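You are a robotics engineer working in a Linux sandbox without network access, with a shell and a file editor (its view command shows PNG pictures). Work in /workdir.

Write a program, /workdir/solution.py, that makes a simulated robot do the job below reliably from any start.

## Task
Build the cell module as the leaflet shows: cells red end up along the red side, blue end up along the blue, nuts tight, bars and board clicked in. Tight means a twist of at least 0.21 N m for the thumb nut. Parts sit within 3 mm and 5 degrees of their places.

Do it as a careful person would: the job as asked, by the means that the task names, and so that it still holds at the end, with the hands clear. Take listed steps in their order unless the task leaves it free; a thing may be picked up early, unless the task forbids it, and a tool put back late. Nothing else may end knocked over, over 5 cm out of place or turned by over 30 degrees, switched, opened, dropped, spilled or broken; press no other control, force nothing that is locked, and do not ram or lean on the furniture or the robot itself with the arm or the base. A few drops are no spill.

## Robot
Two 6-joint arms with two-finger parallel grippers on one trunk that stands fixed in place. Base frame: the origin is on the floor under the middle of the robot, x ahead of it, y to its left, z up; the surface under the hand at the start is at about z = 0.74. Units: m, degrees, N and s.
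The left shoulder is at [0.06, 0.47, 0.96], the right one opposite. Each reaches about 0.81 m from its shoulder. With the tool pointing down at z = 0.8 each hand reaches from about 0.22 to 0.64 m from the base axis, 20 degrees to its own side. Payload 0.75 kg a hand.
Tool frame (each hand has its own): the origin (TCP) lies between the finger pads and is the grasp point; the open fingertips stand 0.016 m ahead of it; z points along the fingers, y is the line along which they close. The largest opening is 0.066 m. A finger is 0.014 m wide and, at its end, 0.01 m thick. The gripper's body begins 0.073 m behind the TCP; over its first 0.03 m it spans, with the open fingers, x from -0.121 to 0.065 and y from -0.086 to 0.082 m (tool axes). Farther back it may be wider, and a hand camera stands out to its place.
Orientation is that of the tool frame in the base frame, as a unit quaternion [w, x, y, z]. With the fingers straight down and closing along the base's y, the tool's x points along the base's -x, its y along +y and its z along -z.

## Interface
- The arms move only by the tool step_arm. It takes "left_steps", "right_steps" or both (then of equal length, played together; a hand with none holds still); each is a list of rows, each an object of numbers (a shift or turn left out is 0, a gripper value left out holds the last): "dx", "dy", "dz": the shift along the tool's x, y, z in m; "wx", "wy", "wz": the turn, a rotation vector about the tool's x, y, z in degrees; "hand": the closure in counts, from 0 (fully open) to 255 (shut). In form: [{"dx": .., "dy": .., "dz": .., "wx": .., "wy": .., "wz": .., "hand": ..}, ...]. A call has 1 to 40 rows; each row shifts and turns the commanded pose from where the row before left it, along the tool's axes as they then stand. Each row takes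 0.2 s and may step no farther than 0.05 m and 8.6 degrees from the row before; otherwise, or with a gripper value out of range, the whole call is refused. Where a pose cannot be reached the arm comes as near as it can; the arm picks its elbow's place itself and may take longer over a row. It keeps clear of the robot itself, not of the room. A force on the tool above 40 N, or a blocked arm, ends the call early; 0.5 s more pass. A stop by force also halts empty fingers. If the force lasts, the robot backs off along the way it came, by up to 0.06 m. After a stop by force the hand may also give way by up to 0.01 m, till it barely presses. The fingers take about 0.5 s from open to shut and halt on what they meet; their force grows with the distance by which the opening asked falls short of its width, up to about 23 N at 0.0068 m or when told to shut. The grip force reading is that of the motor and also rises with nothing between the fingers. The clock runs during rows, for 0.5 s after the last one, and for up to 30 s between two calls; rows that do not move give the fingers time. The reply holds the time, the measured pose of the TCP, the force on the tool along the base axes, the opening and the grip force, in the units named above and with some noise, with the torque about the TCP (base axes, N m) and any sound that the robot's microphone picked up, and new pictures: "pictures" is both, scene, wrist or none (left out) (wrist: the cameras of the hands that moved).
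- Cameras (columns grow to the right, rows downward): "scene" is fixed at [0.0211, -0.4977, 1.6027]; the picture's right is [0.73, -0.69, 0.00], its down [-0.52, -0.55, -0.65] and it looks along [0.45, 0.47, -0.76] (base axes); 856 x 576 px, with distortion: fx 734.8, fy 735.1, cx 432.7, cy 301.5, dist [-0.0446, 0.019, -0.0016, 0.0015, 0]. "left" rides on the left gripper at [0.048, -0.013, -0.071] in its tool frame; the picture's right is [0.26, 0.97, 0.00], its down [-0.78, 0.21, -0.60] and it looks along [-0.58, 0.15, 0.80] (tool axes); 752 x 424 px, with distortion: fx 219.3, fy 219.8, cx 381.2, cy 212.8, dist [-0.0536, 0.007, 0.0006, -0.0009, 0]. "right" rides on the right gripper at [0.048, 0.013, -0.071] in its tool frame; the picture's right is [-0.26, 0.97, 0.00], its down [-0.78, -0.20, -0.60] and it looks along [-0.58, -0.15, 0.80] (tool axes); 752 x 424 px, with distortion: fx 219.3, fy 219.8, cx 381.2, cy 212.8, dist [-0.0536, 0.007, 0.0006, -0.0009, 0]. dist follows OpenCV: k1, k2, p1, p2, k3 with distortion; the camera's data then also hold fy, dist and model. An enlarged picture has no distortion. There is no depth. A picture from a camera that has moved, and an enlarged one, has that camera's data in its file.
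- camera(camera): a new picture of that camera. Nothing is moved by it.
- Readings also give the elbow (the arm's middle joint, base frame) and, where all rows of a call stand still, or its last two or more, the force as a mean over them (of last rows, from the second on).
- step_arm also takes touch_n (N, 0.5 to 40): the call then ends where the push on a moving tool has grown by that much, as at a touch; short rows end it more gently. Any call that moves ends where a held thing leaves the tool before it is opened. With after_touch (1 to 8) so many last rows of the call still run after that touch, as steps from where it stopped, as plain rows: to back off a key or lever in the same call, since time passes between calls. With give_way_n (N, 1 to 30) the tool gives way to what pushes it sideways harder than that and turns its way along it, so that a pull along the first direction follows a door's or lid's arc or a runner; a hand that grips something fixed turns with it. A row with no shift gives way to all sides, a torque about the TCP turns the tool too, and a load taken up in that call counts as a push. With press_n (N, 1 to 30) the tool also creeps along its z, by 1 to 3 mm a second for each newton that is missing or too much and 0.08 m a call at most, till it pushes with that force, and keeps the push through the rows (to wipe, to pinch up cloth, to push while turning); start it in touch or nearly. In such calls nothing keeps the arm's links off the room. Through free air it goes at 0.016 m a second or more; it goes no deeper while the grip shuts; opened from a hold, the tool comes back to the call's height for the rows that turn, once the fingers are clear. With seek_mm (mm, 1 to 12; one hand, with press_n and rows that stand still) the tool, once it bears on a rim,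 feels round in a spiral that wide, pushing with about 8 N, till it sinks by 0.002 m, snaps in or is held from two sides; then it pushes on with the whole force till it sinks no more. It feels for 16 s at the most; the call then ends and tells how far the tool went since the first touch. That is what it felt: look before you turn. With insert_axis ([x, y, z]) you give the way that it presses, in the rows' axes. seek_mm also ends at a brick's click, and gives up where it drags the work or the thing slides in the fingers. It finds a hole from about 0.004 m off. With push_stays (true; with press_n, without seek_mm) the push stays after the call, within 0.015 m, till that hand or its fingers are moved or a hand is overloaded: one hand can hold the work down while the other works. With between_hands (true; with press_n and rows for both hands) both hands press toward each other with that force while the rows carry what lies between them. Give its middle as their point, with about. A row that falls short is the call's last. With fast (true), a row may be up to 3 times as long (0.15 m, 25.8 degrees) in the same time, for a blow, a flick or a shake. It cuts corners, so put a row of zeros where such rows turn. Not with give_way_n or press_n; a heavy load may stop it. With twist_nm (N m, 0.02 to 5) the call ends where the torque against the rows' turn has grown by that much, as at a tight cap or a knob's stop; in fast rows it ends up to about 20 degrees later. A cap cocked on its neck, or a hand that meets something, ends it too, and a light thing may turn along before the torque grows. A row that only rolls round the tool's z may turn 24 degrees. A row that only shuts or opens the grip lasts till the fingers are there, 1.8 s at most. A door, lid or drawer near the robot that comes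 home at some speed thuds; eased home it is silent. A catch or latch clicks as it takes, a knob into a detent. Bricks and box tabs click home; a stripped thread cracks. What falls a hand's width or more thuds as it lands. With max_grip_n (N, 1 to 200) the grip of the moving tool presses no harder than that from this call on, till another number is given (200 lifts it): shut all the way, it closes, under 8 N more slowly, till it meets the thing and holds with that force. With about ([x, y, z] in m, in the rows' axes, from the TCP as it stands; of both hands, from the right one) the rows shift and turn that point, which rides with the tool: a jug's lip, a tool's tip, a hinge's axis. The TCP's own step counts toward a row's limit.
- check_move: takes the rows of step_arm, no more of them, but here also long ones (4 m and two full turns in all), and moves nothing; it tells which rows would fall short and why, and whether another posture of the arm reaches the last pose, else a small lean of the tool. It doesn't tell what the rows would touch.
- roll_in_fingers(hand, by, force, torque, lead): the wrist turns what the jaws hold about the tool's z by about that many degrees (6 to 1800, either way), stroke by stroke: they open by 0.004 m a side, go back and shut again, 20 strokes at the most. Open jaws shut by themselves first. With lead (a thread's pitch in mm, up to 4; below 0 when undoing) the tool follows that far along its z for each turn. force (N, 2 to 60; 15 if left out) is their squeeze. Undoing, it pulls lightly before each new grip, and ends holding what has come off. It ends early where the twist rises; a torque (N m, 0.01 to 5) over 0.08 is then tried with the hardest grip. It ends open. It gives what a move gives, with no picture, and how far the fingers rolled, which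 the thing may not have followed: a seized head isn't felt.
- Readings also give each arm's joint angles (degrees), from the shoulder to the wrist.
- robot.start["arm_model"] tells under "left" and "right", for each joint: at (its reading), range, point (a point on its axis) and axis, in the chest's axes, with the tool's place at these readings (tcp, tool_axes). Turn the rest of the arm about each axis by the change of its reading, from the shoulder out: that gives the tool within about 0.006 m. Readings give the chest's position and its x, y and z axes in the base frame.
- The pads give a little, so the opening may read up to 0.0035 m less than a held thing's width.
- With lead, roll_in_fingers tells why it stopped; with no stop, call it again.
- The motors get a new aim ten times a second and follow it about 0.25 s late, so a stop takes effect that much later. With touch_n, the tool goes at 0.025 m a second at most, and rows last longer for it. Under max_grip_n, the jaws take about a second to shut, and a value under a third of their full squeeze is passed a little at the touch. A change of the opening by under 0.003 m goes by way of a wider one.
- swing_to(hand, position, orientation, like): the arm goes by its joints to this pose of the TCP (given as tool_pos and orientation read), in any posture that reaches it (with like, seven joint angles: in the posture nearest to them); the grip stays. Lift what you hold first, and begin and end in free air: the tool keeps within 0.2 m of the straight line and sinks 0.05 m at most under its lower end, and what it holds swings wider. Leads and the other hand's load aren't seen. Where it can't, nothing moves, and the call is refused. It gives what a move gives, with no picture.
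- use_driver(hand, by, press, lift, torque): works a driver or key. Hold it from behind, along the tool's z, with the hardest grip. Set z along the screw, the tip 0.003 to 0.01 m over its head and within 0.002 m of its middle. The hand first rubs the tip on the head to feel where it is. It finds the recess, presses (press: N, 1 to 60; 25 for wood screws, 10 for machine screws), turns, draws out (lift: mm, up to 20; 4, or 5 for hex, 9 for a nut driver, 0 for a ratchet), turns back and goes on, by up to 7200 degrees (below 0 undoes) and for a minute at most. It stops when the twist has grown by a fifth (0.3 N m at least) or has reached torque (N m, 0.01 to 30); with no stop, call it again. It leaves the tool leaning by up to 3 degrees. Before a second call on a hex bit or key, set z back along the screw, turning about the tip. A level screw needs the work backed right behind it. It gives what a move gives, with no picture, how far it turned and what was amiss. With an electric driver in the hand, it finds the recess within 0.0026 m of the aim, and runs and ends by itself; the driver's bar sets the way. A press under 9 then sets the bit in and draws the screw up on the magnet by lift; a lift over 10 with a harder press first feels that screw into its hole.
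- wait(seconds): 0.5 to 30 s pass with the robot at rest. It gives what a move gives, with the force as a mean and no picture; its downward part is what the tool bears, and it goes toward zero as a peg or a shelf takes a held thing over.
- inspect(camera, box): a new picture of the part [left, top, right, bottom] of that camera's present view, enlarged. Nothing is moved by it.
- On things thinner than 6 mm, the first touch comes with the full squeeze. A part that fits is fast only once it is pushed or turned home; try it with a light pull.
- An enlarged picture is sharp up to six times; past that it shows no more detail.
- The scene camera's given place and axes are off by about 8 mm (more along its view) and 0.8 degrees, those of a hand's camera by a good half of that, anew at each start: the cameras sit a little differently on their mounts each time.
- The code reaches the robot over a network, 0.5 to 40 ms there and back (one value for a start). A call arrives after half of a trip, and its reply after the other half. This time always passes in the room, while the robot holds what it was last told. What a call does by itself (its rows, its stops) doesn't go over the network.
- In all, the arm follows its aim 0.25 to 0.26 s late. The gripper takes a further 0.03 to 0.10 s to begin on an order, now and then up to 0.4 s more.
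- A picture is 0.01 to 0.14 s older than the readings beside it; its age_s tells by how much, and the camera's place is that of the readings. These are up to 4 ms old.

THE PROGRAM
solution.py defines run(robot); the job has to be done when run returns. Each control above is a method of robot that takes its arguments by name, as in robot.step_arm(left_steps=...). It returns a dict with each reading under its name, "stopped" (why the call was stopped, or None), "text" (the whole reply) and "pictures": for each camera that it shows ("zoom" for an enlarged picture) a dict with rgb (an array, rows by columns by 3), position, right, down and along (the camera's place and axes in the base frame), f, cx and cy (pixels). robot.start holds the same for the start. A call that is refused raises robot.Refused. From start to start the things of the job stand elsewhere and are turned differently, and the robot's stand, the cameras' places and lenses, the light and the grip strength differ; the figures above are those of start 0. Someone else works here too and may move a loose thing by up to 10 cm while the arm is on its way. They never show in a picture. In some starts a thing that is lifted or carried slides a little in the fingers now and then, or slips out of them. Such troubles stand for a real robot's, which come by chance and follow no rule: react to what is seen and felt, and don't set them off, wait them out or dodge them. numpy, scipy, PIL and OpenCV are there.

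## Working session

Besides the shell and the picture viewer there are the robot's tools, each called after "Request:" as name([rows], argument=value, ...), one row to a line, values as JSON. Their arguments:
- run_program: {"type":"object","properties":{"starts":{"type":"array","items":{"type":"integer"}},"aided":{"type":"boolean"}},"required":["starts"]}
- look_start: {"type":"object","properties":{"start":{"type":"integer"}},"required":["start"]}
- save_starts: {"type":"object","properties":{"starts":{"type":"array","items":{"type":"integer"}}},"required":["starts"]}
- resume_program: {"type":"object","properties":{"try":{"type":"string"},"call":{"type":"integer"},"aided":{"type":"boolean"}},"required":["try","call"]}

Start 0 reads:
clock: 0.0
left_tool_pos: [0.3135, 0.1635, 1.1092]
left_orientation: [-0.004, 0.002, 1.0, 0.005]
left_ft_force: [-0.1, 0.1, -0.4]
left_ft_torque: [0.01, 0.01, 0.01]
left_grip_width: 0.0661
left_finger_force: 0.0
left_joint angles: [50.4, 9.3, 0.0, 68.7, 0.0, 102.9, 50.2]
left_elbow: [0.1279, 0.3862, 1.2451]
right_tool_pos: [0.3147, -0.1604, 1.098]
right_orientation: [-0.005, -0.002, 1.0, -0.007]
right_ft_force: [-0.1, 0.0, -0.2]
right_ft_torque: [0.01, -0.02, 0.02]
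right_grip_width: 0.066
right_finger_force: 0.1
right_joint angles: [50.6, 9.7, 0.0, 70.4, 0.0, 101.0, 50.3]
right_elbow: [0.1296, -0.3872, 1.2479]
chest position: [-0.0002, 0.0, 0.9601]
chest axes: [[1.0, 0.0, 0.0], [0.0, 1.0, 0.0], [0.0, 0.0, 1.0]]
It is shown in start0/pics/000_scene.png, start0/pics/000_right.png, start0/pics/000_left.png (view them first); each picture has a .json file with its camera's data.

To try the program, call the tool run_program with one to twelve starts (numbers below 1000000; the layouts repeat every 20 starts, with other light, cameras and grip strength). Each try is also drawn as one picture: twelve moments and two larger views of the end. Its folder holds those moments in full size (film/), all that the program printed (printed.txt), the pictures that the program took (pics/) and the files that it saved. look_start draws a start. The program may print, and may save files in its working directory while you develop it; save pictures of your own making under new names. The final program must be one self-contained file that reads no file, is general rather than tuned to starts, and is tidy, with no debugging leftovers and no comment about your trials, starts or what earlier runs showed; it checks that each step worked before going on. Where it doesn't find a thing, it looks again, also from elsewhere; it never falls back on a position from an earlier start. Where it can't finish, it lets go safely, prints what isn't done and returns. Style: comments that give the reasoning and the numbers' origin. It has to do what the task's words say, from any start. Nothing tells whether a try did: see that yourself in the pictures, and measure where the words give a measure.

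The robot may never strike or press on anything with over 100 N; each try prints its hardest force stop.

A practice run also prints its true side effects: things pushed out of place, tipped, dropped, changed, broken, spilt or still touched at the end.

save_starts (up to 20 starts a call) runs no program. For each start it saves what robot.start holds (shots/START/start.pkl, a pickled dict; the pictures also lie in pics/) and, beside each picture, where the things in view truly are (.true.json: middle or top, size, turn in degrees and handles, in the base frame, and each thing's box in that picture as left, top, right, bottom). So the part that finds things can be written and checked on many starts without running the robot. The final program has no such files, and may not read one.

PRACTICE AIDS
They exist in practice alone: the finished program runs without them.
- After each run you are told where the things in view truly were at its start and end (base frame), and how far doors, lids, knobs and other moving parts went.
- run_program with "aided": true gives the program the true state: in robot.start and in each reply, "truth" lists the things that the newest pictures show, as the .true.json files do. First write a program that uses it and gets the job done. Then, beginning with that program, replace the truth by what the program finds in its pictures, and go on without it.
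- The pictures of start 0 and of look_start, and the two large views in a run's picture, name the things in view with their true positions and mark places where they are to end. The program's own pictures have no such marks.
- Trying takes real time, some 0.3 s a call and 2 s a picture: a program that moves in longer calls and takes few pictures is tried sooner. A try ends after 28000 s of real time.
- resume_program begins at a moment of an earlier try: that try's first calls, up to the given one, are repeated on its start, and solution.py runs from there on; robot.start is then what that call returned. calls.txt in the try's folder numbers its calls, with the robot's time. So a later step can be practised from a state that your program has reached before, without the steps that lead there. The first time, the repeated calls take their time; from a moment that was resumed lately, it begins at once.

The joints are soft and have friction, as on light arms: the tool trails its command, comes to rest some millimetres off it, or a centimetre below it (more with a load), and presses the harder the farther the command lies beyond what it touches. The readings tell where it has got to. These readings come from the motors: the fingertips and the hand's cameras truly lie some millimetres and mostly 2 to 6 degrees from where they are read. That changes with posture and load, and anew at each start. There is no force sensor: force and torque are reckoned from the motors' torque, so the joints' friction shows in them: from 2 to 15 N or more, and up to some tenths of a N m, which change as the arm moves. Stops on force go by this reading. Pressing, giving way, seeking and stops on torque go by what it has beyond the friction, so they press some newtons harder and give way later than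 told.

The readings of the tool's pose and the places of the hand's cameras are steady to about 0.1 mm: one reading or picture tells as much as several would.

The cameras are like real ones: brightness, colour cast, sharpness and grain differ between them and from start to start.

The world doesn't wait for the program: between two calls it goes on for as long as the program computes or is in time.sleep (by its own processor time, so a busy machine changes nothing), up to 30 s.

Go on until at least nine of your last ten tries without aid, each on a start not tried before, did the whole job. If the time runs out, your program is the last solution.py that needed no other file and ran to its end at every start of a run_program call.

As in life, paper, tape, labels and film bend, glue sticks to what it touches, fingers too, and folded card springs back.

```bash
cd /workdir; ls -laR . | head -50; nproc; free -g; python3 -c "import sys,cv2,numpy,scipy;print(sys.version,cv2.__version__,numpy.__version__,scipy.__version__)"; cat start0/pics/*.json
```

```text
.:
total 16
drwxr-xr-x  4 agent agent 4096 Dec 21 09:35 .
drwxr-xr-x 22 root  root  4096 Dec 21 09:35 ..
drwxr-xr-x  2 agent agent 4096 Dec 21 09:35 pics
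drwxr-xr-x  3 agent agent 4096 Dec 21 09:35 start0

./pics:
total 8
drwxr-xr-x 2 agent agent 4096 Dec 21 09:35 .
drwxr-xr-x 4 agent agent 4096 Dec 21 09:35 ..

./start0:
total 12
drwxr-xr-x 3 agent agent 4096 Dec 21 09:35 .
drwxr-xr-x 4 agent agent 4096 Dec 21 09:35 ..
drwxr-xr-x 2 agent agent 4096 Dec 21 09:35 pics

./start0/pics:
total 1456
drwxr-xr-x 2 agent agent   4096 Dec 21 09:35 .
drwxr-xr-x 3 agent agent   4096 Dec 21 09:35 ..
-rw-r--r-- 1 agent agent    276 Jan  1  1970 000_left.json
-rw-r--r-- 1 agent agent 410919 Jan  1  1970 000_left.png
-rw-r--r-- 1 agent agent    277 Jan  1  1970 000_right.json
-rw-r--r-- 1 agent agent 400971 Jan  1  1970 000_right.png
-rw-r--r-- 1 agent agent    275 Jan  1  1970 000_scene.json
-rw-r--r-- 1 agent agent 654148 Jan  1  1970 000_scene.png
2
               total        used        free      shared  buff/cache   available
Mem:               3           0           3           0           0           3
Swap:              0           0           0
3.13.15 (main, Aug  5 2026, 12:25:43) [GCC 15.3.0] 4.12.0 2.3.5 1.16.1
{"position": [0.2662, 0.1508, 1.1807], "right": [-0.2536, 0.9673, 0.0129], "down": [0.7805, 0.1967, 0.5934], "along": [0.5714, 0.1606, -0.8048], "f": 219.3, "cx": 381.2, "cy": 212.8, "fy": 219.8, "dist": [-0.0536, 0.007, 0.0006, -0.0009, 0], "model": "radial", "age_s": 0.035}{"position": [0.2676, -0.146, 1.1684], "right": [0.251, 0.9678, -0.0155], "down": [0.7821, -0.1933, 0.5925], "along": [0.5704, -0.1607, -0.8055], "f": 219.3, "cx": 381.2, "cy": 212.8, "fy": 219.8, "dist": [-0.0536, 0.007, 0.0006, -0.0009, 0], "model": "radial", "age_s": 0.032}{"position": [0.0211, -0.4977, 1.6027], "right": [0.7283, -0.6853, 0.0], "down": [-0.5208, -0.5534, -0.65], "along": [0.4454, 0.4734, -0.7599], "f": 734.8, "cx": 432.7, "cy":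 301.5, "fy": 735.1, "dist": [-0.0446, 0.019, -0.0016, 0.0015, 0], "model": "radial", "age_s": 0.017}
```

View /workdir/start0/pics/000_scene.png

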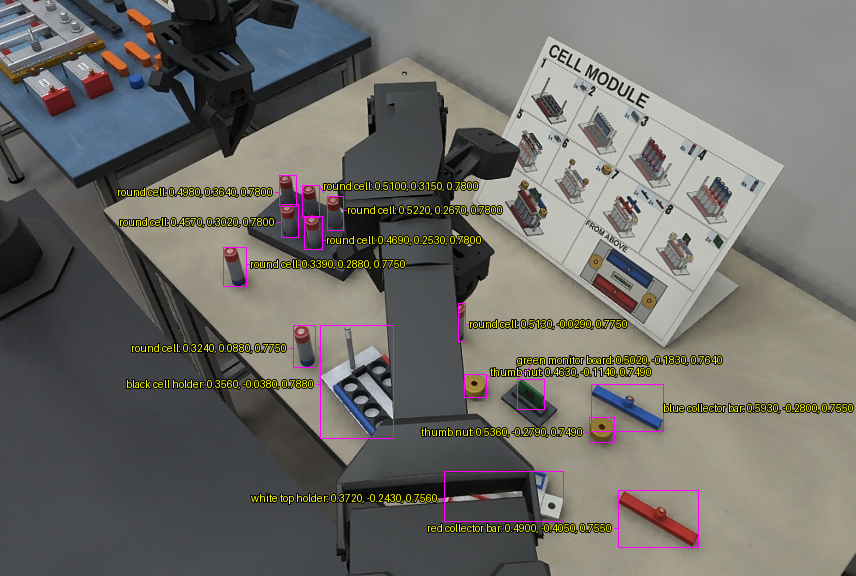

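View /workdir/start0/pics/000_right.png

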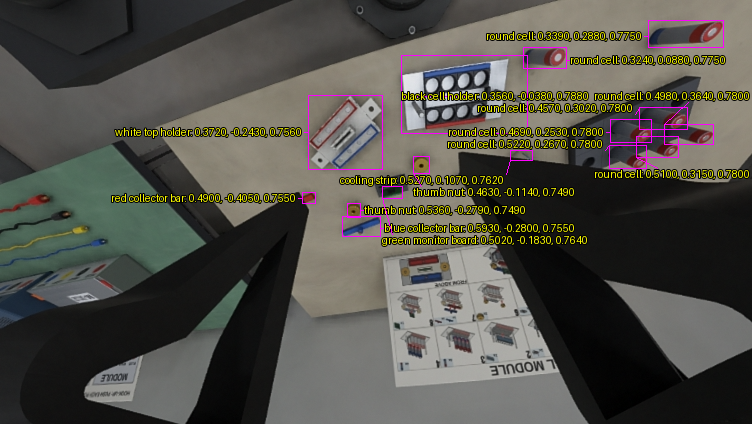

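View /workdir/start0/pics/000_left.png

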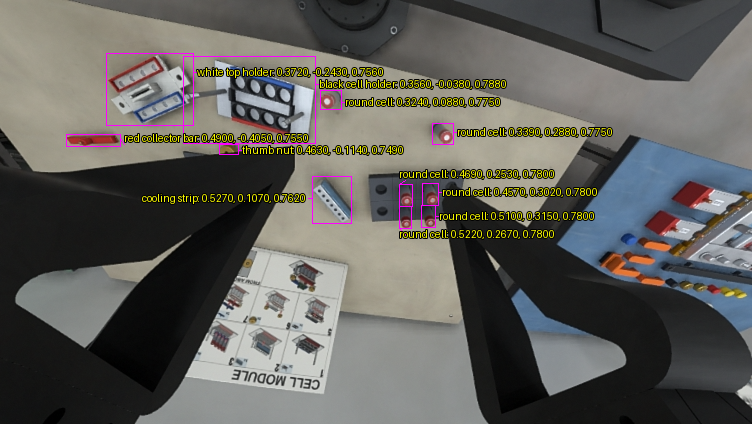

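Request:
save_starts(starts=[0,1,2,3,4,5,6,7,8,9,10,11,12,13,14,15,16,17,18,19])

```text
shots/0: start.pkl, pics/000_scene.true.json, pics/000_right.true.json, pics/000_left.true.json
shots/1: start.pkl, pics/000_scene.true.json, pics/000_right.true.json, pics/000_left.true.json
shots/2: start.pkl, pics/000_scene.true.json, pics/000_right.true.json, pics/000_left.true.json
shots/3: start.pkl, pics/000_scene.true.json, pics/000_right.true.json, pics/000_left.true.json
shots/4: start.pkl, pics/000_scene.true.json, pics/000_right.true.json, pics/000_left.true.json
shots/5: start.pkl, pics/000_scene.true.json, pics/000_right.true.json, pics/000_left.true.json
shots/6: start.pkl, pics/000_scene.true.json, pics/000_right.true.json, pics/000_left.true.json
shots/7: start.pkl, pics/000_scene.true.json, pics/000_right.true.json, pics/000_left.true.json
shots/8: start.pkl, pics/000_scene.true.json, pics/000_right.true.json, pics/000_left.true.json
shots/9: start.pkl, pics/000_scene.true.json, pics/000_right.true.json, pics/000_left.true.json
shots/10: start.pkl, pics/000_scene.true.json, pics/000_right.true.json, pics/000_left.true.json
shots/11: start.pkl, pics/000_scene.true.json, pics/000_right.true.json, pics/000_left.true.json
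shots/12: start.pkl, pics/000_scene.true.json, pics/000_right.true.json, pics/000_left.true.json
shots/13: start.pkl, pics/000_scene.true.json, pics/000_right.true.json, pics/000_left.true.json
shots/14: start.pkl, pics/000_scene.true.json, pics/000_right.true.json, pics/000_left.true.json
shots/15: start.pkl, pics/000_scene.true.json, pics/000_right.true.json, pics/000_left.true.json
shots/16: start.pkl, pics/000_scene.true.json, pics/000_right.true.json, pics/000_left.true.json
shots/17: start.pkl, pics/000_scene.true.json, pics/000_right.true.json, pics/000_left.true.json
shots/18: start.pkl, pics/000_scene.true.json, pics/000_right.true.json, pics/000_left.true.json
shots/19: start.pkl, pics/000_scene.true.json, pics/000_right.true.json, pics/000_left.true.json
```

Request:
look_start(start=1)

```text
clock: 0.0
left_tool_pos: [0.3237, 0.1414, 1.0107]
left_orientation: [-0.004, 0.002, 1.0, 0.005]
left_ft_force: [0.5, -0.5, -0.9]
left_ft_torque: [0.03, 0.01, 0.03]
left_grip_width: 0.066
left_finger_force: 0.1
left_joint angles: [51.3, 13.0, 0.0, 82.5, 0.0, 85.4, 51.0]
left_elbow: [0.137, 0.3714, 1.2386]
right_tool_pos: [0.2758, -0.0838, 1.0712]
right_orientation: [-0.004, -0.002, 1.0, -0.007]
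right_ft_force: [-0.4, -0.4, 0.3]
right_ft_torque: [0.02, -0.02, -0.02]
right_grip_width: 0.0658
right_finger_force: 0.0
right_joint angles: [60.8, 17.8, 0.0, 63.8, 0.0, 99.2, 60.5]
right_elbow: [0.1331, -0.3435, 1.2277]
chest position: [-0.0, -0.0001, 0.9601]
chest axes: [[1.0, 0.0, 0.0], [0.0, 1.0, 0.0], [0.0, 0.0, 1.0]]
pictures: runs/002_start1/pics/000_scene.png, runs/002_start1/pics/000_right.png, runs/002_start1/pics/000_left.png
```

```bash
cd /workdir; ls -R shots/0 runs; python3 - <<'E'
import pickle,json
s=pickle.load(open('shots/0/start.pkl','rb'))
for k,v in s.items():
    if k=='pictures':
        for c,p in v.items(): print(c,{a:(b.shape if a=='rgb' else b) for a,b in p.items()})
    else: print(k,v)
print(open('shots/0/pics/000_scene.true.json').read())
print(open('shots/0/pics/000_left.true.json').read())
E
```

```text
runs:
002_start1

runs/002_start1:
pics

runs/002_start1/pics:
000_left.json
000_left.png
000_right.json
000_right.png
000_scene.json
000_scene.png

shots/0:
pics
start.pkl

shots/0/pics:
000_left.json
000_left.png
000_left.true.json
000_right.json
000_right.png
000_right.true.json
000_scene.json
000_scene.png
000_scene.true.json
stopped None
text clock: 0.0
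left_tool_pos: [0.3135, 0.1635, 1.1092]
left_orientation: [-0.004, 0.002, 1.0, 0.005]
left_ft_force: [-0.1, 0.1, -0.4]
left_ft_torque: [0.01, 0.01, 0.01]
left_grip_width: 0.0661
left_finger_force: 0.0
left_joint angles: [50.4, 9.3, 0.0, 68.7, 0.0, 102.9, 50.2]
left_elbow: [0.1279, 0.3862, 1.2451]
right_tool_pos: [0.3147, -0.1604, 1.098]
right_orientation: [-0.005, -0.002, 1.0, -0.007]
right_ft_force: [-0.1, 0.0, -0.2]
right_ft_torque: [0.01, -0.02, 0.02]
right_grip_width: 0.066
right_finger_force: 0.1
right_joint angles: [50.6, 9.7, 0.0, 70.4, 0.0, 101.0, 50.3]
right_elbow: [0.1296, -0.3872, 1.2479]
chest position: [-0.0002, 0.0, 0.9601]
chest axes: [[1.0, 0.0, 0.0], [0.0, 1.0, 0.0], [0.0, 0.0, 1.0]]
clock 0.0
left_tool_pos [0.3135, 0.1635, 1.1092]
left_orientation [-0.004, 0.002, 1.0, 0.005]
left_ft_force [-0.1, 0.1, -0.4]
left_ft_torque [0.01, 0.01, 0.01]
left_grip_width 0.0661
left_finger_force 0.0
left_joint angles [50.4, 9.3, 0.0, 68.7, 0.0, 102.9, 50.2]
left_elbow [0.1279, 0.3862, 1.2451]
right_tool_pos [0.3147, -0.1604, 1.098]
right_orientation [-0.005, -0.002, 1.0, -0.007]
right_ft_force [-0.1, 0.0, -0.2]
right_ft_torque [0.01, -0.02, 0.02]
right_grip_width 0.066
right_finger_force 0.1
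right_joint angles [50.6, 9.7, 0.0, 70.4, 0.0, 101.0, 50.3]
right_elbow [0.1296, -0.3872, 1.2479]
chest position [-0.0002, 0.0, 0.9601]
chest axes [[1.0, 0.0, 0.0], [0.0, 1.0, 0.0], [0.0, 0.0, 1.0]]
scene {'position': array([ 0.0211, -0.4977,  1.6027]), 'right': array([ 0.7283, -0.6853,  0.    ]), 'down': array([-0.5208, -0.5534, -0.65  ]), 'along': array([ 0.4454,  0.4734, -0.7599]), 'f': 734.8, 'cx': 432.7, 'cy': 301.5, 'fy': 735.1, 'dist': array([-0.0446,  0.019 , -0.0016,  0.0015,  0.    ]), 'model': 'radial', 'age_s': 0.017, 'rgb': (576, 856, 3)}
right {'position': array([ 0.2676, -0.146 ,  1.1684]), 'right': array([ 0.251 ,  0.9678, -0.0155]), 'down': array([ 0.7821, -0.1933,  0.5925]), 'along': array([ 0.5704, -0.1607, -0.8055]), 'f': 219.3, 'cx': 381.2, 'cy': 212.8, 'fy': 219.8, 'dist': array([-0.0536,  0.007 ,  0.0006, -0.0009,  0.    ]), 'model': 'radial', 'age_s': 0.032, 'rgb': (424, 752, 3)}
left {'position': array([0.2662, 0.1508, 1.1807]), 'right': array([-0.2536,  0.9673,  0.0129]), 'down': array([0.7805, 0.1967, 0.5934]), 'along': array([ 0.5714,  0.1606, -0.8048]), 'f': 219.3, 'cx': 381.2, 'cy': 212.8, 'fy': 219.8, 'dist': array([-0.0536,  0.007 ,  0.0006, -0.0009,  0.    ]), 'model': 'radial', 'age_s': 0.035, 'rgb': (424, 752, 3)}
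arm_model {'left': {'at': [50.41, 9.3, 0.0, 68.66, 0.01, 102.88, 50.18], 'range': [[-175.0, 175.0], [-104.0, 70.0], [0.0, 0.0], [2.0, 178.0], [-175.0, 175.0], [-105.0, 126.0], [-175.0, 175.0]], 'point': [[0.06, 0.47, -0.048], [0.06, 0.47, 0.0], [0.06, 0.47, 0.0], [0.1283, 0.3873, 0.2864], [0.253, 0.2366, 0.3281], [0.3153, 0.1612, 0.349], [0.3143, 0.1624, 0.2443]], 'axis': [[0.0, 0.0, -1.0], [0.7707, 0.6372, 0.0], [0.0, 0.0, 0.0], [0.7707, 0.6372, 0.0], [-0.6232, 0.7537, -0.2086], [0.7707, 0.6372, -0.0001], [0.0094, -0.0112, 0.9999]], 'slides': [False, False, False, False, False, False, False], 'tcp': [0.3135, 0.1635, 0.1493], 'tool_axes': [[-1.0, 0.0033, 0.0087], [0.0034, 0.9999, 0.0112], [-0.0086, 0.0112, -0.9999]]}, 'right': {'at': [50.58, 9.66, 0.0, 70.4, 0.0, 100.97, 50.29], 'range': [[-175.0, 175.0], [-104.0, 70.0], [0.0, 0.0], [2.0, 178.0], [-175.0, 175.0], [-105.0, 126.0], [-175.0, 175.0]], 'point': [[0.06, -0.47, -0.0481], [0.06, -0.47, 0.0], [0.06, -0.47, 0.0], [0.1293, -0.3858, 0.2857], [0.2544, -0.2336, 0.3202], [0.3169, -0.1575, 0.3375], [0.3157, -0.1589, 0.2328]], 'axis': [[0.0, 0.0, 1.0], [-0.7725, 0.635, 0.0], [0.0, 0.0, 0.0], [-0.7725, 0.635, 0.0], [0.6255, 0.7609, 0.1725], [-0.7725, 0.635, 0.0], [-0.0115, -0.014, -0.9998]], 'slides': [False, False, False, False, False, False, False], 'tcp': [0.3147, -0.1603, 0.1378], 'tool_axes': [[-0.9999, -0.0042, 0.0107], [-0.0043, 0.9999, -0.0139], [-0.0107, -0.014, -0.9998]]}}
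{"time_s": 0.0, "things": [{"name": "black cell holder", "centre": [0.356, -0.038, 0.788], "size": [0.172, 0.092, 0.097], "yaw": 84.0, "tilt": 0, "foot_top_z": [0.74, 0.837], "box": [320, 325, 393, 438]}, {"name": "round cell", "centre": [0.339, 0.288, 0.775], "size": [0.021, 0.021, 0.07], "yaw": 59.0, "tilt": 0, "foot_top_z": [0.74, 0.81], "box": [223, 247, 246, 286]}, {"name": "round cell", "centre": [0.457, 0.302, 0.78], "size": [0.021, 0.021, 0.07], "yaw": -76.0, "tilt": 0, "foot_top_z": [0.745, 0.815], "box": [281, 204, 298, 237]}, {"name": "round cell", "centre": [0.469, 0.253, 0.78], "size": [0.021, 0.021, 0.07], "yaw": -76.0, "tilt": 0, "foot_top_z": [0.745, 0.815], "box": [304, 216, 322, 249]}, {"name": "round cell", "centre": [0.324, 0.088, 0.775], "size": [0.021, 0.021, 0.07], "yaw": -92.0, "tilt": 0, "foot_top_z": [0.74, 0.81], "box": [293, 325, 315, 367]}, {"name": "round cell", "centre": [0.498, 0.364, 0.78], "size": [0.021, 0.021, 0.07], "yaw": -76.0, "tilt": 0, "foot_top_z": [0.745, 0.815], "box": [279, 175, 296, 206]}, {"name": "round cell", "centre": [0.51, 0.315, 0.78], "size": [0.021, 0.021, 0.07], "yaw": -76.0, "tilt": 0, "foot_top_z": [0.745, 0.815], "box": [302, 185, 319, 217]}, {"name": "round cell", "centre": [0.522, 0.267, 0.78], "size": [0.021, 0.021, 0.07], "yaw": -76.0, "tilt": 0, "foot_top_z": [0.745, 0.815], "box": [327, 196, 343, 230]}, {"name": "round cell", "centre": [0.513, -0.029, 0.775], "size": [0.021, 0.021, 0.07], "yaw": 141.0, "tilt": 0, "foot_top_z": [0.74, 0.81], "box": [458, 303, 465, 341]}, {"name": "cooling strip", "centre": [0.527, 0.107, 0.762], "size": [0.1, 0.025, 0.044], "yaw": 43.0, "tilt": 0, "foot_top_z": [0.74, 0.784]}, {"name": "white top holder", "centre": [0.372, -0.243, 0.756], "size": [0.164, 0.078, 0.032], "yaw":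 -62.0, "tilt": 0, "foot_top_z": [0.74, 0.772], "box": [444, 471, 563, 521]}, {"name": "thumb nut", "centre": [0.463, -0.114, 0.749], "size": [0.03, 0.03, 0.019], "yaw": 174.0, "tilt": 0, "foot_top_z": [0.74, 0.759], "box": [464, 374, 486, 397]}, {"name": "red collector bar", "centre": [0.49, -0.405, 0.755], "size": [0.1, 0.014, 0.031], "yaw": 101.0, "tilt": 0, "foot_top_z": [0.74, 0.771], "box": [618, 490, 698, 547]}, {"name": "thumb nut", "centre": [0.536, -0.279, 0.749], "size": [0.03, 0.03, 0.019], "yaw": -122.0, "tilt": 0, "foot_top_z": [0.74, 0.759], "box": [589, 417, 614, 442]}, {"name": "blue collector bar", "centre": [0.593, -0.28, 0.755], "size": [0.1, 0.014, 0.031], "yaw": -79.0, "tilt": 0, "foot_top_z": [0.74, 0.771], "box": [591, 384, 663, 431]}, {"name": "green monitor board", "centre": [0.502, -0.183, 0.764], "size": [0.04, 0.007, 0.036], "yaw": -88.0, "tilt": 0, "foot_top_z": [0.746, 0.782], "box": [517, 379, 544, 409]}]}
{"time_s": 0.0, "things": [{"name": "black cell holder", "centre": [0.356, -0.038, 0.788], "size": [0.172, 0.092, 0.097], "yaw": 84.0, "tilt": 0, "foot_top_z": [0.74, 0.837], "box": [183, 56, 315, 143]}, {"name": "round cell", "centre": [0.339, 0.288, 0.775], "size": [0.021, 0.021, 0.07], "yaw": 59.0, "tilt": 0, "foot_top_z": [0.74, 0.81], "box": [432, 123, 453, 144]}, {"name": "round cell", "centre": [0.457, 0.302, 0.78], "size": [0.021, 0.021, 0.07], "yaw": -76.0, "tilt": 0, "foot_top_z": [0.745, 0.815], "box": [422, 183, 438, 205]}, {"name": "round cell", "centre": [0.469, 0.253, 0.78], "size": [0.021, 0.021, 0.07], "yaw": -76.0, "tilt": 0, "foot_top_z": [0.745, 0.815], "box": [399, 184, 412, 206]}, {"name": "round cell", "centre": [0.324, 0.088, 0.775], "size": [0.021, 0.021, 0.07], "yaw": -92.0, "tilt": 0, "foot_top_z": [0.74, 0.81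], "box": [320, 90, 341, 109]}, {"name": "round cell", "centre": [0.498, 0.364, 0.78], "size": [0.021, 0.021, 0.07], "yaw": -76.0, "tilt": 0, "foot_top_z": [0.745, 0.815]}, {"name": "round cell", "centre": [0.51, 0.315, 0.78], "size": [0.021, 0.021, 0.07], "yaw": -76.0, "tilt": 0, "foot_top_z": [0.745, 0.815], "box": [421, 205, 435, 227]}, {"name": "round cell", "centre": [0.522, 0.267, 0.78], "size": [0.021, 0.021, 0.07], "yaw": -76.0, "tilt": 0, "foot_top_z": [0.745, 0.815], "box": [399, 206, 411, 228]}, {"name": "round cell", "centre": [0.513, -0.029, 0.775], "size": [0.021, 0.021, 0.07], "yaw": 141.0, "tilt": 0, "foot_top_z": [0.74, 0.81]}, {"name": "cooling strip", "centre": [0.527, 0.107, 0.762], "size": [0.1, 0.025, 0.044], "yaw": 43.0, "tilt": 0, "foot_top_z": [0.74, 0.784], "box": [312, 176, 351, 223]}, {"name": "white top holder", "centre": [0.372, -0.243, 0.756], "size": [0.164, 0.078, 0.032], "yaw": -62.0, "tilt": 0, "foot_top_z": [0.74, 0.772], "box": [106, 53, 193, 125]}, {"name": "thumb nut", "centre": [0.463, -0.114, 0.749], "size": [0.03, 0.03, 0.019], "yaw": 174.0, "tilt": 0, "foot_top_z": [0.74, 0.759], "box": [219, 144, 238, 154]}, {"name": "red collector bar", "centre": [0.49, -0.405, 0.755], "size": [0.1, 0.014, 0.031], "yaw": 101.0, "tilt": 0, "foot_top_z": [0.74, 0.771], "box": [66, 134, 120, 146]}, {"name": "thumb nut", "centre": [0.536, -0.279, 0.749], "size": [0.03, 0.03, 0.019], "yaw": -122.0, "tilt": 0, "foot_top_z": [0.74, 0.759]}, {"name": "blue collector bar", "centre": [0.593, -0.28, 0.755], "size": [0.1, 0.014, 0.031], "yaw": -79.0, "tilt": 0, "foot_top_z": [0.74, 0.771]}, {"name": "green monitor board", "centre": [0.502, -0.183, 0.764], "size": [0.04, 0.007, 0.036], "yaw": -88.0, "tilt": 0, "foot_top_z": [0.746, 0.782]}]}
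```

View /workdir/runs/002_start1/pics/000_scene.png

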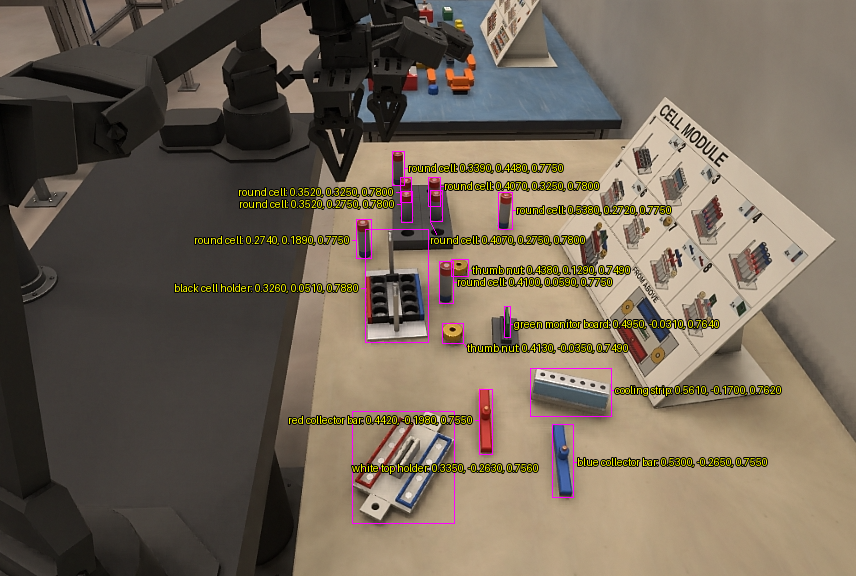

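```bash
cd /workdir; mkdir -p v; python3 - <<'E'
import pickle,json,numpy as np,cv2
ims=[]
for i in range(20):
    s=pickle.load(open(f'shots/{i}/start.pkl','rb'))
    p=s['pictures']['scene']
    print(i,p['position'],p['along'],p['f'],p['rgb'].shape, s['left_tool_pos'],s['right_tool_pos'], s['chest position'], s['pictures']['left']['f'],s['pictures']['left']['rgb'].shape)
    im=cv2.resize(p['rgb'][...,::-1],(856,576)).copy()
    cv2.putText(im,str(i),(10,40),0,1.4,(0,255,255),3)
    ims.append(im)
for k in range(5):
    cv2.imwrite(f'v/sc{k}.png',np.vstack([np.hstack(ims[4*k:4*k+2]),np.hstack(ims[4*k+2:4*k+4])]))
for i in range(20):
    print('---',i)
    T={}
    for c in ['scene','left','right']:
        for t in json.load(open(f'shots/{i}/pics/000_{c}.true.json'))['things']:
            T[(t['name'],tuple(t['centre']))]=t
    print('; '.join(f"{t['name'].split()[0][:5]}{t['name'].split()[-1][:4]} {t['centre'][0]:.2f},{t['centre'][1]:.2f},{t['centre'][2]:.3f} y{t['yaw']:.0f} t{t['tilt']}" for t in T.values()))
E
```

```text
0 [ 0.0211 -0.4977  1.6027] [ 0.4454  0.4734 -0.7599] 734.8 (576, 856, 3) [0.3135, 0.1635, 1.1092] [0.3147, -0.1604, 1.098] [-0.0002, 0.0, 0.9601] 219.3 (424, 752, 3)
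1 [ 0.336 -0.702  1.394] [ 0.0459  0.7663 -0.6409] 599.3 (576, 856, 3) [0.3237, 0.1414, 1.0107] [0.2758, -0.0838, 1.0712] [-0.0, -0.0001, 0.9601] 219.3 (424, 752, 3)
2 [0.1542 0.8072 1.7099] [ 0.2455 -0.6675 -0.7029] 764.1 (576, 856, 3) [0.3237, 0.7199, 1.0583] [0.2721, -0.0953, 1.0673] [-0.0, -0.0001, 0.9599] 219.3 (424, 752, 3)
3 [ 0.1512 -0.8048  1.4896] [ 0.3476  0.6354 -0.6895] 659.1 (576, 856, 3) [0.3415, 0.0862, 0.9864] [0.303, -0.182, 1.0873] [-0.0, -0.0, 0.96] 219.3 (424, 752, 3)
4 [0.3492 0.7612 1.3959] [ 0.0332 -0.7827 -0.6215] 635.7 (576, 856, 3) [0.3471, 0.2327, 1.0447] [0.2835, -0.0508, 1.0603] [0.0, 0.0001, 0.96] 219.3 (424, 752, 3)
5 [ 0.1609 -1.077   1.5849] [ 0.301   0.7485 -0.5909] 764.1 (576, 856, 3) [0.2705, 0.1006, 1.0606] [0.3139, -0.1618, 1.0956] [0.0001, 0.0001, 0.9601] 219.3 (424, 752, 3)
6 [-0.5077 -0.7886  2.0496] [ 0.5574  0.4254 -0.713 ] 764.1 (576, 856, 3) [0.3455, 0.0708, 1.0078] [0.2937, -0.1971, 1.0971] [-0.0, 0.0001, 0.9601] 219.3 (424, 752, 3)
7 [-0.1917 -1.0239  2.214 ] [ 0.3072  0.4969 -0.8117] 764.1 (576, 856, 3) [0.3419, 0.0866, 1.0092] [0.3645, -0.2035, 1.0229] [-0.0001, -0.0002, 0.9599] 219.3 (424, 752, 3)
8 [ 0.1015 -1.0288  1.7289] [ 0.2436  0.6962 -0.6752] 764.1 (576, 856, 3) [0.3277, 0.1317, 1.0113] [0.3267, -0.1337, 1.0587] [-0.0, 0.0001, 0.9599] 219.3 (424, 752, 3)
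9 [0.1763 0.6396 1.3944] [ 0.318  -0.6704 -0.6704] 749.3 (576, 856, 3) [0.2758, 0.0846, 1.0697] [0.2995, -0.187, 1.1035] [0.0, -0.0002, 0.9601] 219.3 (424, 752, 3)
10 [ 0.3341 -0.7536  1.4376] [ 0.1064  0.7138 -0.6922] 591.6 (576, 856, 3) [0.2832, 0.0545, 1.0658] [0.311, -0.1672, 1.0494] [0.0003, -0.0001, 0.96] 219.3 (424, 752, 3)
11 [0.2381 0.4275 1.6305] [ 0.198  -0.4952 -0.8459] 512.4 (576, 856, 3) [0.2826, 0.0606, 1.0605] [0.3662, -0.1996, 1.0432] [-0.0001, 0.0, 0.9602] 219.3 (424, 752, 3)
12 [0.1591 0.708  1.2602] [ 0.2569 -0.843  -0.4726] 638.7 (576, 856, 3) [0.328, 0.1308, 1.0082] [0.3089, -0.1711, 1.0649] [0.0, -0.0, 0.96] 219.3 (424, 752, 3)
13 [0.3084 0.7177 1.4235] [ 0.1104 -0.7325 -0.6718] 612.8 (576, 856, 3) [0.2863, 0.2075, 1.1169] [0.3473, -0.0561, 0.9856] [-0.0, 0.0001, 0.9601] 219.3 (424, 752, 3)
14 [-0.1868 -1.3606  1.7678] [ 0.3622  0.745  -0.5602] 764.1 (576, 856, 3) [0.3366, 0.1061, 1.0247] [0.3787, -0.1728, 0.9866] [0.0002, 0.0001, 0.9601] 219.3 (424, 752, 3)
15 [-0.0673 -0.8071  1.8213] [ 0.3413  0.5861 -0.7349] 764.1 (576, 856, 3) [0.3275, 0.1302, 0.9859] [0.3315, -0.1188, 0.9861] [0.0, -0.0001, 0.96] 219.3 (424, 752, 3)
16 [0.0986 0.9857 1.6361] [ 0.1926 -0.748  -0.6351] 764.1 (576, 856, 3) [0.3106, 0.1691, 1.0767] [0.3343, -0.1114, 0.9854] [-0.0, -0.0001, 0.96] 219.3 (424, 752, 3)
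17 [0.0621 1.1837 1.8772] [ 0.1995 -0.756  -0.6234] 764.1 (576, 856, 3) [0.3375, 0.1008, 0.9859] [0.2899, -0.2017, 1.1059] [-0.0, 0.0, 0.9602] 219.3 (424, 752, 3)
18 [ 0.2235 -1.0285  1.6203] [ 0.1849  0.7534 -0.6311] 764.1 (576, 856, 3) [0.3407, 0.0916, 1.0245] [0.3654, -0.2014, 1.0294] [0.0, -0.0002, 0.9598] 219.3 (424, 752, 3)
19 [-0.8819 -1.2703  2.1026] [ 0.5692  0.5917 -0.5709] 764.1 (576, 856, 3) [0.322, 0.1462, 1.0626] [0.2674, -0.1082, 1.0788] [-0.0, 0.0002, 0.9599] 219.3 (424, 752, 3)
--- 0
blackhold 0.36,-0.04,0.788 y84 t0; roundcell 0.34,0.29,0.775 y59 t0; roundcell 0.46,0.30,0.780 y-76 t0; roundcell 0.47,0.25,0.780 y-76 t0; roundcell 0.32,0.09,0.775 y-92 t0; roundcell 0.50,0.36,0.780 y-76 t0; roundcell 0.51,0.32,0.780 y-76 t0; roundcell 0.52,0.27,0.780 y-76 t0; roundcell 0.51,-0.03,0.775 y141 t0; coolistri 0.53,0.11,0.762 y43 t0; whitehold 0.37,-0.24,0.756 y-62 t0; thumbnut 0.46,-0.11,0.749 y174 t0; redbar 0.49,-0.41,0.755 y101 t0; thumbnut 0.54,-0.28,0.749 y-122 t0; bluebar 0.59,-0.28,0.755 y-79 t0; greenboar 0.50,-0.18,0.764 y-88 t0
--- 1
blackhold 0.33,0.05,0.788 y-87 t0; roundcell 0.34,0.45,0.775 y-99 t0; roundcell 0.35,0.33,0.780 y-90 t0; roundcell 0.35,0.28,0.780 y-90 t0; roundcell 0.27,0.19,0.775 y176 t0; roundcell 0.54,0.27,0.775 y90 t0; roundcell 0.41,0.33,0.780 y-90 t0; roundcell 0.41,0.28,0.780 y-90 t0; roundcell 0.41,0.06,0.775 y-147 t0; coolistri 0.56,-0.17,0.762 y160 t0; whitehold 0.34,-0.26,0.756 y-121 t0; thumbnut 0.44,0.13,0.749 y-89 t0; redbar 0.44,-0.20,0.755 y-95 t0; thumbnut 0.41,-0.04,0.749 y-135 t0; bluebar 0.53,-0.27,0.755 y83 t0; greenboar 0.49,-0.03,0.764 y-96 t0
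--- 2
blackhold 0.44,-0.09,0.788 y-93 t0; roundcell 0.38,0.26,0.775 y169 t0; roundcell 0.45,0.23,0.780 y-90 t0; roundcell 0.45,0.17,0.780 y-90 t0; roundcell 0.50,0.04,0.775 y-5 t0; roundcell 0.65,0.23,0.775 y-53 t0; roundcell 0.51,0.23,0.780 y-90 t0; roundcell 0.51,0.17,0.780 y-90 t0; roundcell 0.69,-0.07,0.775 y160 t0; coolistri 0.61,0.14,0.762 y-148 t0; whitehold 0.43,-0.32,0.756 y-90 t0; thumbnut 0.61,-0.03,0.749 y128 t0; redbar 0.52,-0.18,0.755 y90 t0; thumbnut 0.61,-0.24,0.749 y-76 t0; bluebar 0.55,-0.42,0.755 y57 t0; greenboar 0.57,-0.16,0.764 y-82 t0
--- 3
blackhold 0.38,-0.17,0.788 y-141 t0; roundcell 0.35,0.31,0.775 y35 t0; roundcell 0.38,0.14,0.780 y-109 t0; roundcell 0.36,0.09,0.780 y-109 t0; roundcell 0.34,0.05,0.780 y-109 t0; roundcell 0.42,0.30,0.775 y104 t0; roundcell 0.43,0.12,0.780 y-109 t0; roundcell 0.41,0.08,0.780 y-109 t0; roundcell 0.60,-0.09,0.775 y-16 t0; coolistri 0.55,0.08,0.762 y3 t0; whitehold 0.41,-0.46,0.756 y-72 t0; thumbnut 0.54,-0.15,0.749 y-2 t0; redbar 0.60,-0.42,0.755 y72 t0; thumbnut 0.65,-0.32,0.749 y-153 t0; bluebar 0.44,-0.30,0.755 y-177 t0; greenboar 0.61,-0.17,0.764 y-53 t0
--- 4
blackhold 0.40,0.06,0.788 y-6 t0; roundcell 0.35,0.37,0.775 y-115 t0; roundcell 0.37,0.32,0.780 y-111 t0; roundcell 0.35,0.27,0.780 y-111 t0; roundcell 0.34,0.22,0.780 y-111 t0; roundcell 0.44,0.34,0.780 y-111 t0; roundcell 0.42,0.30,0.780 y-111 t0; roundcell 0.41,0.25,0.780 y-111 t0; roundcell 0.53,0.12,0.775 y-140 t0; coolistri 0.37,-0.08,0.762 y135 t0; whitehold 0.38,-0.24,0.756 y81 t0; thumbnut 0.46,-0.05,0.749 y-96 t0; redbar 0.55,-0.19,0.755 y157 t0; thumbnut 0.66,-0.10,0.749 y-146 t0; bluebar 0.53,-0.36,0.755 y118 t0; greenboar 0.60,0.03,0.764 y-105 t0
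--- 5
blackhold 0.37,-0.10,0.788 y-3 t0; roundcell 0.49,0.22,0.775 y-155 t0; roundcell 0.35,0.18,0.780 y-90 t0; roundcell 0.35,0.13,0.780 y-90 t0; roundcell 0.35,0.08,0.780 y-90 t0; roundcell 0.55,0.22,0.775 y34 t0; roundcell 0.41,0.18,0.780 y-90 t0; roundcell 0.41,0.13,0.780 y-90 t0; roundcell 0.49,0.09,0.775 y-2 t0; coolistri 0.57,0.03,0.762 y117 t0; whitehold 0.39,-0.24,0.756 y-153 t0; thumbnut 0.53,-0.24,0.749 y-14 t0; redbar 0.48,-0.36,0.755 y28 t0; thumbnut 0.63,-0.34,0.749 y126 t0; bluebar 0.54,-0.09,0.755 y-75 t0; greenboar 0.60,-0.21,0.764 y-83 t0
--- 6
blackhold 0.44,-0.13,0.788 y-92 t0; roundcell 0.29,0.27,0.775 y-179 t0; roundcell 0.40,0.17,0.780 y-90 t0; roundcell 0.40,0.12,0.780 y-90 t0; roundcell 0.40,0.07,0.780 y-90 t0; roundcell 0.46,0.23,0.780 y-90 t0; roundcell 0.46,0.17,0.780 y-90 t0; roundcell 0.46,0.12,0.780 y-90 t0; roundcell 0.58,-0.03,0.775 y61 t0; coolistri 0.60,-0.37,0.762 y-60 t0; whitehold 0.33,-0.32,0.756 y-98 t0; thumbnut 0.59,-0.26,0.749 y-173 t0; redbar 0.42,-0.37,0.755 y-102 t0; thumbnut 0.54,-0.12,0.749 y77 t0; bluebar 0.50,-0.41,0.755 y-56 t0; greenboar 0.64,-0.17,0.764 y-76 t0
--- 7
blackhold 0.38,-0.09,0.788 y138 t0; roundcell 0.34,0.24,0.775 y161 t0; roundcell 0.36,0.15,0.780 y-76 t0; roundcell 0.37,0.10,0.780 y-76 t0; roundcell 0.38,0.06,0.780 y-76 t0; roundcell 0.40,0.22,0.780 y-76 t0; roundcell 0.41,0.17,0.780 y-76 t0; roundcell 0.42,0.12,0.780 y-76 t0; roundcell 0.57,0.00,0.775 y30 t0; coolistri 0.56,-0.12,0.762 y-36 t0; whitehold 0.34,-0.49,0.756 y132 t0; thumbnut 0.58,-0.30,0.749 y-42 t0; redbar 0.35,-0.25,0.755 y73 t0; thumbnut 0.41,-0.35,0.749 y177 t0; bluebar 0.46,-0.29,0.755 y-103 t0; greenboar 0.52,-0.28,0.764 y-91 t0
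--- 8
blackhold 0.41,-0.07,0.788 y-10 t0; roundcell 0.31,0.18,0.775 y-25 t0; roundcell 0.39,0.18,0.780 y-94 t0; roundcell 0.39,0.13,0.780 y-94 t0; roundcell 0.38,0.08,0.780 y-94 t0; roundcell 0.42,0.31,0.775 y-137 t0; roundcell 0.45,0.18,0.780 y-94 t0; roundcell 0.44,0.13,0.780 y-94 t0; roundcell 0.56,-0.01,0.775 y105 t0; coolistri 0.56,0.20,0.762 y72 t0; whitehold 0.46,-0.44,0.756 y108 t0; thumbnut 0.46,-0.18,0.749 y-93 t0; redbar 0.60,-0.31,0.755 y16 t0; thumbnut 0.61,-0.42,0.749 y21 t0; bluebar 0.38,-0.22,0.755 y-17 t0; greenboar 0.61,-0.11,0.764 y-64 t0
--- 9
blackhold 0.31,-0.07,0.788 y62 t0; roundcell 0.38,0.31,0.775 y-166 t0; roundcell 0.38,0.19,0.780 y-87 t0; roundcell 0.39,0.14,0.780 y-87 t0; roundcell 0.39,0.09,0.780 y-87 t0; roundcell 0.58,0.21,0.775 y-76 t0; roundcell 0.44,0.19,0.780 y-87 t0; roundcell 0.44,0.14,0.780 y-87 t0; roundcell 0.44,-0.21,0.775 y22 t0; coolistri 0.52,0.04,0.762 y-110 t0; whitehold 0.32,-0.35,0.756 y-78 t0; thumbnut 0.43,-0.07,0.749 y-101 t0; redbar 0.41,-0.35,0.755 y-89 t0; thumbnut 0.48,-0.07,0.749 y-179 t0; bluebar 0.51,-0.27,0.755 y85 t0; greenboar 0.57,-0.11,0.764 y-88 t0
--- 10
blackhold 0.38,-0.11,0.788 y9 t0; roundcell 0.33,0.08,0.775 y20 t0; roundcell 0.44,0.18,0.780 y-78 t0; roundcell 0.45,0.13,0.780 y-78 t0; roundcell 0.46,0.08,0.780 y-78 t0; roundcell 0.48,0.24,0.780 y-78 t0; roundcell 0.49,0.19,0.780 y-78 t0; roundcell 0.50,0.14,0.780 y-78 t0; roundcell 0.57,0.01,0.775 y33 t0; coolistri 0.47,0.01,0.762 y18 t0; whitehold 0.35,-0.36,0.756 y-112 t0; thumbnut 0.65,-0.31,0.749 y-2 t0; redbar 0.45,-0.35,0.755 y72 t0; thumbnut 0.58,-0.33,0.749 y140 t0; bluebar 0.51,-0.15,0.755 y104 t0; greenboar 0.60,-0.24,0.764 y-56 t0
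--- 11
blackhold 0.40,-0.06,0.788 y-32 t0; roundcell 0.30,0.30,0.775 y64 t0; roundcell 0.44,0.19,0.780 y-89 t0; roundcell 0.44,0.14,0.780 y-89 t0; roundcell 0.44,0.09,0.780 y-89 t0; roundcell 0.49,0.24,0.780 y-89 t0; roundcell 0.49,0.19,0.780 y-89 t0; roundcell 0.50,0.14,0.780 y-89 t0; roundcell 0.50,0.09,0.780 y-89 t0; coolistri 0.57,0.01,0.762 y-28 t0; whitehold 0.34,-0.26,0.756 y-83 t0; thumbnut 0.47,-0.21,0.749 y-99 t0; redbar 0.46,-0.38,0.755 y133 t0; thumbnut 0.69,-0.27,0.749 y-94 t0; bluebar 0.55,-0.33,0.755 y-74 t0; greenboar 0.62,-0.19,0.764 y-111 t0
--- 12
blackhold 0.32,-0.11,0.788 y-109 t0; roundcell 0.30,0.28,0.775 y76 t0; roundcell 0.41,0.24,0.780 y-101 t0; roundcell 0.40,0.19,0.780 y-101 t0; roundcell 0.39,0.14,0.780 y-101 t0; roundcell 0.47,0.28,0.780 y-101 t0; roundcell 0.46,0.23,0.780 y-101 t0; roundcell 0.45,0.18,0.780 y-101 t0; roundcell 0.44,0.06,0.775 y136 t0; coolistri 0.56,0.01,0.762 y-22 t0; whitehold 0.41,-0.32,0.756 y-67 t0; thumbnut 0.55,-0.26,0.749 y141 t0; redbar 0.44,-0.15,0.755 y107 t0; thumbnut 0.51,-0.06,0.749 y130 t0; bluebar 0.62,-0.27,0.755 y-60 t0; greenboar 0.55,-0.15,0.764 y-105 t0
--- 13
blackhold 0.39,0.06,0.788 y-154 t0; roundcell 0.41,0.39,0.775 y-14 t0; roundcell 0.40,0.28,0.780 y-90 t0; roundcell 0.40,0.23,0.780 y-90 t0; roundcell 0.40,0.17,0.780 y-90 t0; roundcell 0.58,0.33,0.775 y-92 t0; roundcell 0.46,0.28,0.780 y-90 t0; roundcell 0.46,0.23,0.780 y-90 t0; roundcell 0.53,0.05,0.775 y-47 t0; coolistri 0.61,0.06,0.762 y112 t0; whitehold 0.39,-0.30,0.756 y81 t0; thumbnut 0.47,-0.07,0.749 y-54 t0; redbar 0.49,-0.15,0.755 y153 t0; thumbnut 0.64,-0.27,0.749 y-84 t0; bluebar 0.63,-0.14,0.755 y-174 t0; greenboar 0.60,-0.04,0.764 y-85 t0
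--- 14
blackhold 0.38,-0.07,0.788 y-45 t0; roundcell 0.31,0.35,0.775 y142 t0; roundcell 0.35,0.18,0.780 y-91 t0; roundcell 0.35,0.13,0.780 y-91 t0; roundcell 0.35,0.08,0.780 y-91 t0; roundcell 0.41,0.23,0.780 y-91 t0; roundcell 0.40,0.18,0.780 y-91 t0; roundcell 0.40,0.13,0.780 y-91 t0; roundcell 0.51,0.00,0.775 y-11 t0; coolistri 0.56,0.07,0.762 y-85 t0; whitehold 0.34,-0.40,0.756 y-98 t0; thumbnut 0.55,-0.07,0.749 y34 t0; redbar 0.46,-0.28,0.755 y96 t0; thumbnut 0.51,-0.23,0.749 y106 t0; bluebar 0.47,-0.40,0.755 y-119 t0; greenboar 0.64,-0.08,0.764 y-101 t0
--- 15
blackhold 0.33,-0.05,0.788 y-121 t0; roundcell 0.45,0.30,0.775 y166 t0; roundcell 0.32,0.22,0.780 y-100 t0; roundcell 0.32,0.17,0.780 y-100 t0; roundcell 0.31,0.12,0.780 y-100 t0; roundcell 0.39,0.26,0.780 y-100 t0; roundcell 0.38,0.21,0.780 y-100 t0; roundcell 0.37,0.16,0.780 y-100 t0; roundcell 0.45,-0.11,0.775 y161 t0; coolistri 0.61,0.16,0.762 y13 t0; whitehold 0.36,-0.31,0.756 y141 t0; thumbnut 0.46,-0.05,0.749 y30 t0; redbar 0.54,-0.37,0.755 y31 t0; thumbnut 0.49,-0.20,0.749 y64 t0; bluebar 0.58,-0.29,0.755 y30 t0; greenboar 0.60,-0.10,0.764 y-61 t0
--- 16
blackhold 0.33,-0.05,0.788 y-90 t0; roundcell 0.32,0.36,0.775 y41 t0; roundcell 0.35,0.28,0.780 y-101 t0; roundcell 0.34,0.23,0.780 y-101 t0; roundcell 0.31,0.07,0.775 y119 t0; roundcell 0.41,0.32,0.780 y-101 t0; roundcell 0.40,0.27,0.780 y-101 t0; roundcell 0.39,0.22,0.780 y-101 t0; roundcell 0.39,0.09,0.775 y23 t0; coolistri 0.60,0.13,0.762 y13 t0; whitehold 0.36,-0.28,0.756 y-108 t0; thumbnut 0.46,-0.23,0.749 y50 t0; redbar 0.43,-0.09,0.755 y-82 t0; thumbnut 0.52,-0.40,0.749 y-45 t0; bluebar 0.55,-0.27,0.755 y-5 t0; greenboar 0.56,-0.01,0.764 y-52 t0
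--- 17
blackhold 0.34,-0.12,0.788 y-20 t0; roundcell 0.45,0.25,0.775 y-16 t0; roundcell 0.28,0.16,0.780 y-92 t0; roundcell 0.28,0.11,0.780 y-92 t0; roundcell 0.28,0.06,0.780 y-92 t0; roundcell 0.34,0.21,0.780 y-92 t0; roundcell 0.34,0.16,0.780 y-92 t0; roundcell 0.34,0.11,0.780 y-92 t0; roundcell 0.40,0.09,0.775 y62 t0; coolistri 0.53,-0.07,0.762 y-149 t0; whitehold 0.37,-0.39,0.756 y83 t0; thumbnut 0.47,-0.19,0.749 y-152 t0; redbar 0.37,-0.24,0.755 y-14 t0; thumbnut 0.50,-0.27,0.749 y-121 t0; bluebar 0.55,-0.30,0.755 y86 t0; greenboar 0.55,-0.18,0.764 y-90 t0
--- 18
blackhold 0.38,-0.14,0.788 y-175 t0; roundcell 0.34,0.16,0.775 y-43 t0; roundcell 0.51,0.19,0.780 y-89 t0; roundcell 0.51,0.14,0.780 y-89 t0; roundcell 0.51,0.09,0.780 y-89 t0; roundcell 0.56,0.24,0.780 y-89 t0; roundcell 0.56,0.19,0.780 y-89 t0; roundcell 0.56,0.14,0.780 y-89 t0; roundcell 0.42,0.00,0.775 y51 t0; coolistri 0.58,-0.02,0.762 y173 t0; whitehold 0.38,-0.35,0.756 y132 t0; thumbnut 0.55,-0.27,0.749 y-151 t0; redbar 0.41,-0.23,0.755 y178 t0; thumbnut 0.64,-0.30,0.749 y-14 t0; bluebar 0.53,-0.37,0.755 y-168 t0; greenboar 0.58,-0.20,0.764 y-83 t0
--- 19
blackhold 0.36,-0.09,0.788 y89 t0; roundcell 0.28,0.35,0.775 y147 t0; roundcell 0.39,0.26,0.780 y-92 t0; roundcell 0.38,0.20,0.780 y-92 t0; roundcell 0.38,0.15,0.780 y-92 t0; roundcell 0.44,0.30,0.780 y-92 t0; roundcell 0.44,0.25,0.780 y-92 t0; roundcell 0.44,0.20,0.780 y-92 t0; roundcell 0.51,0.11,0.775 y62 t0; coolistri 0.28,0.15,0.762 y72 t0; whitehold 0.34,-0.32,0.756 y-66 t0; thumbnut 0.48,-0.10,0.749 y-15 t0; redbar 0.47,-0.26,0.755 y-30 t0; thumbnut 0.46,-0.16,0.749 y163 t0; bluebar 0.58,-0.22,0.755 y-174 t0; greenboar 0.58,-0.01,0.764 y-121 t0
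```

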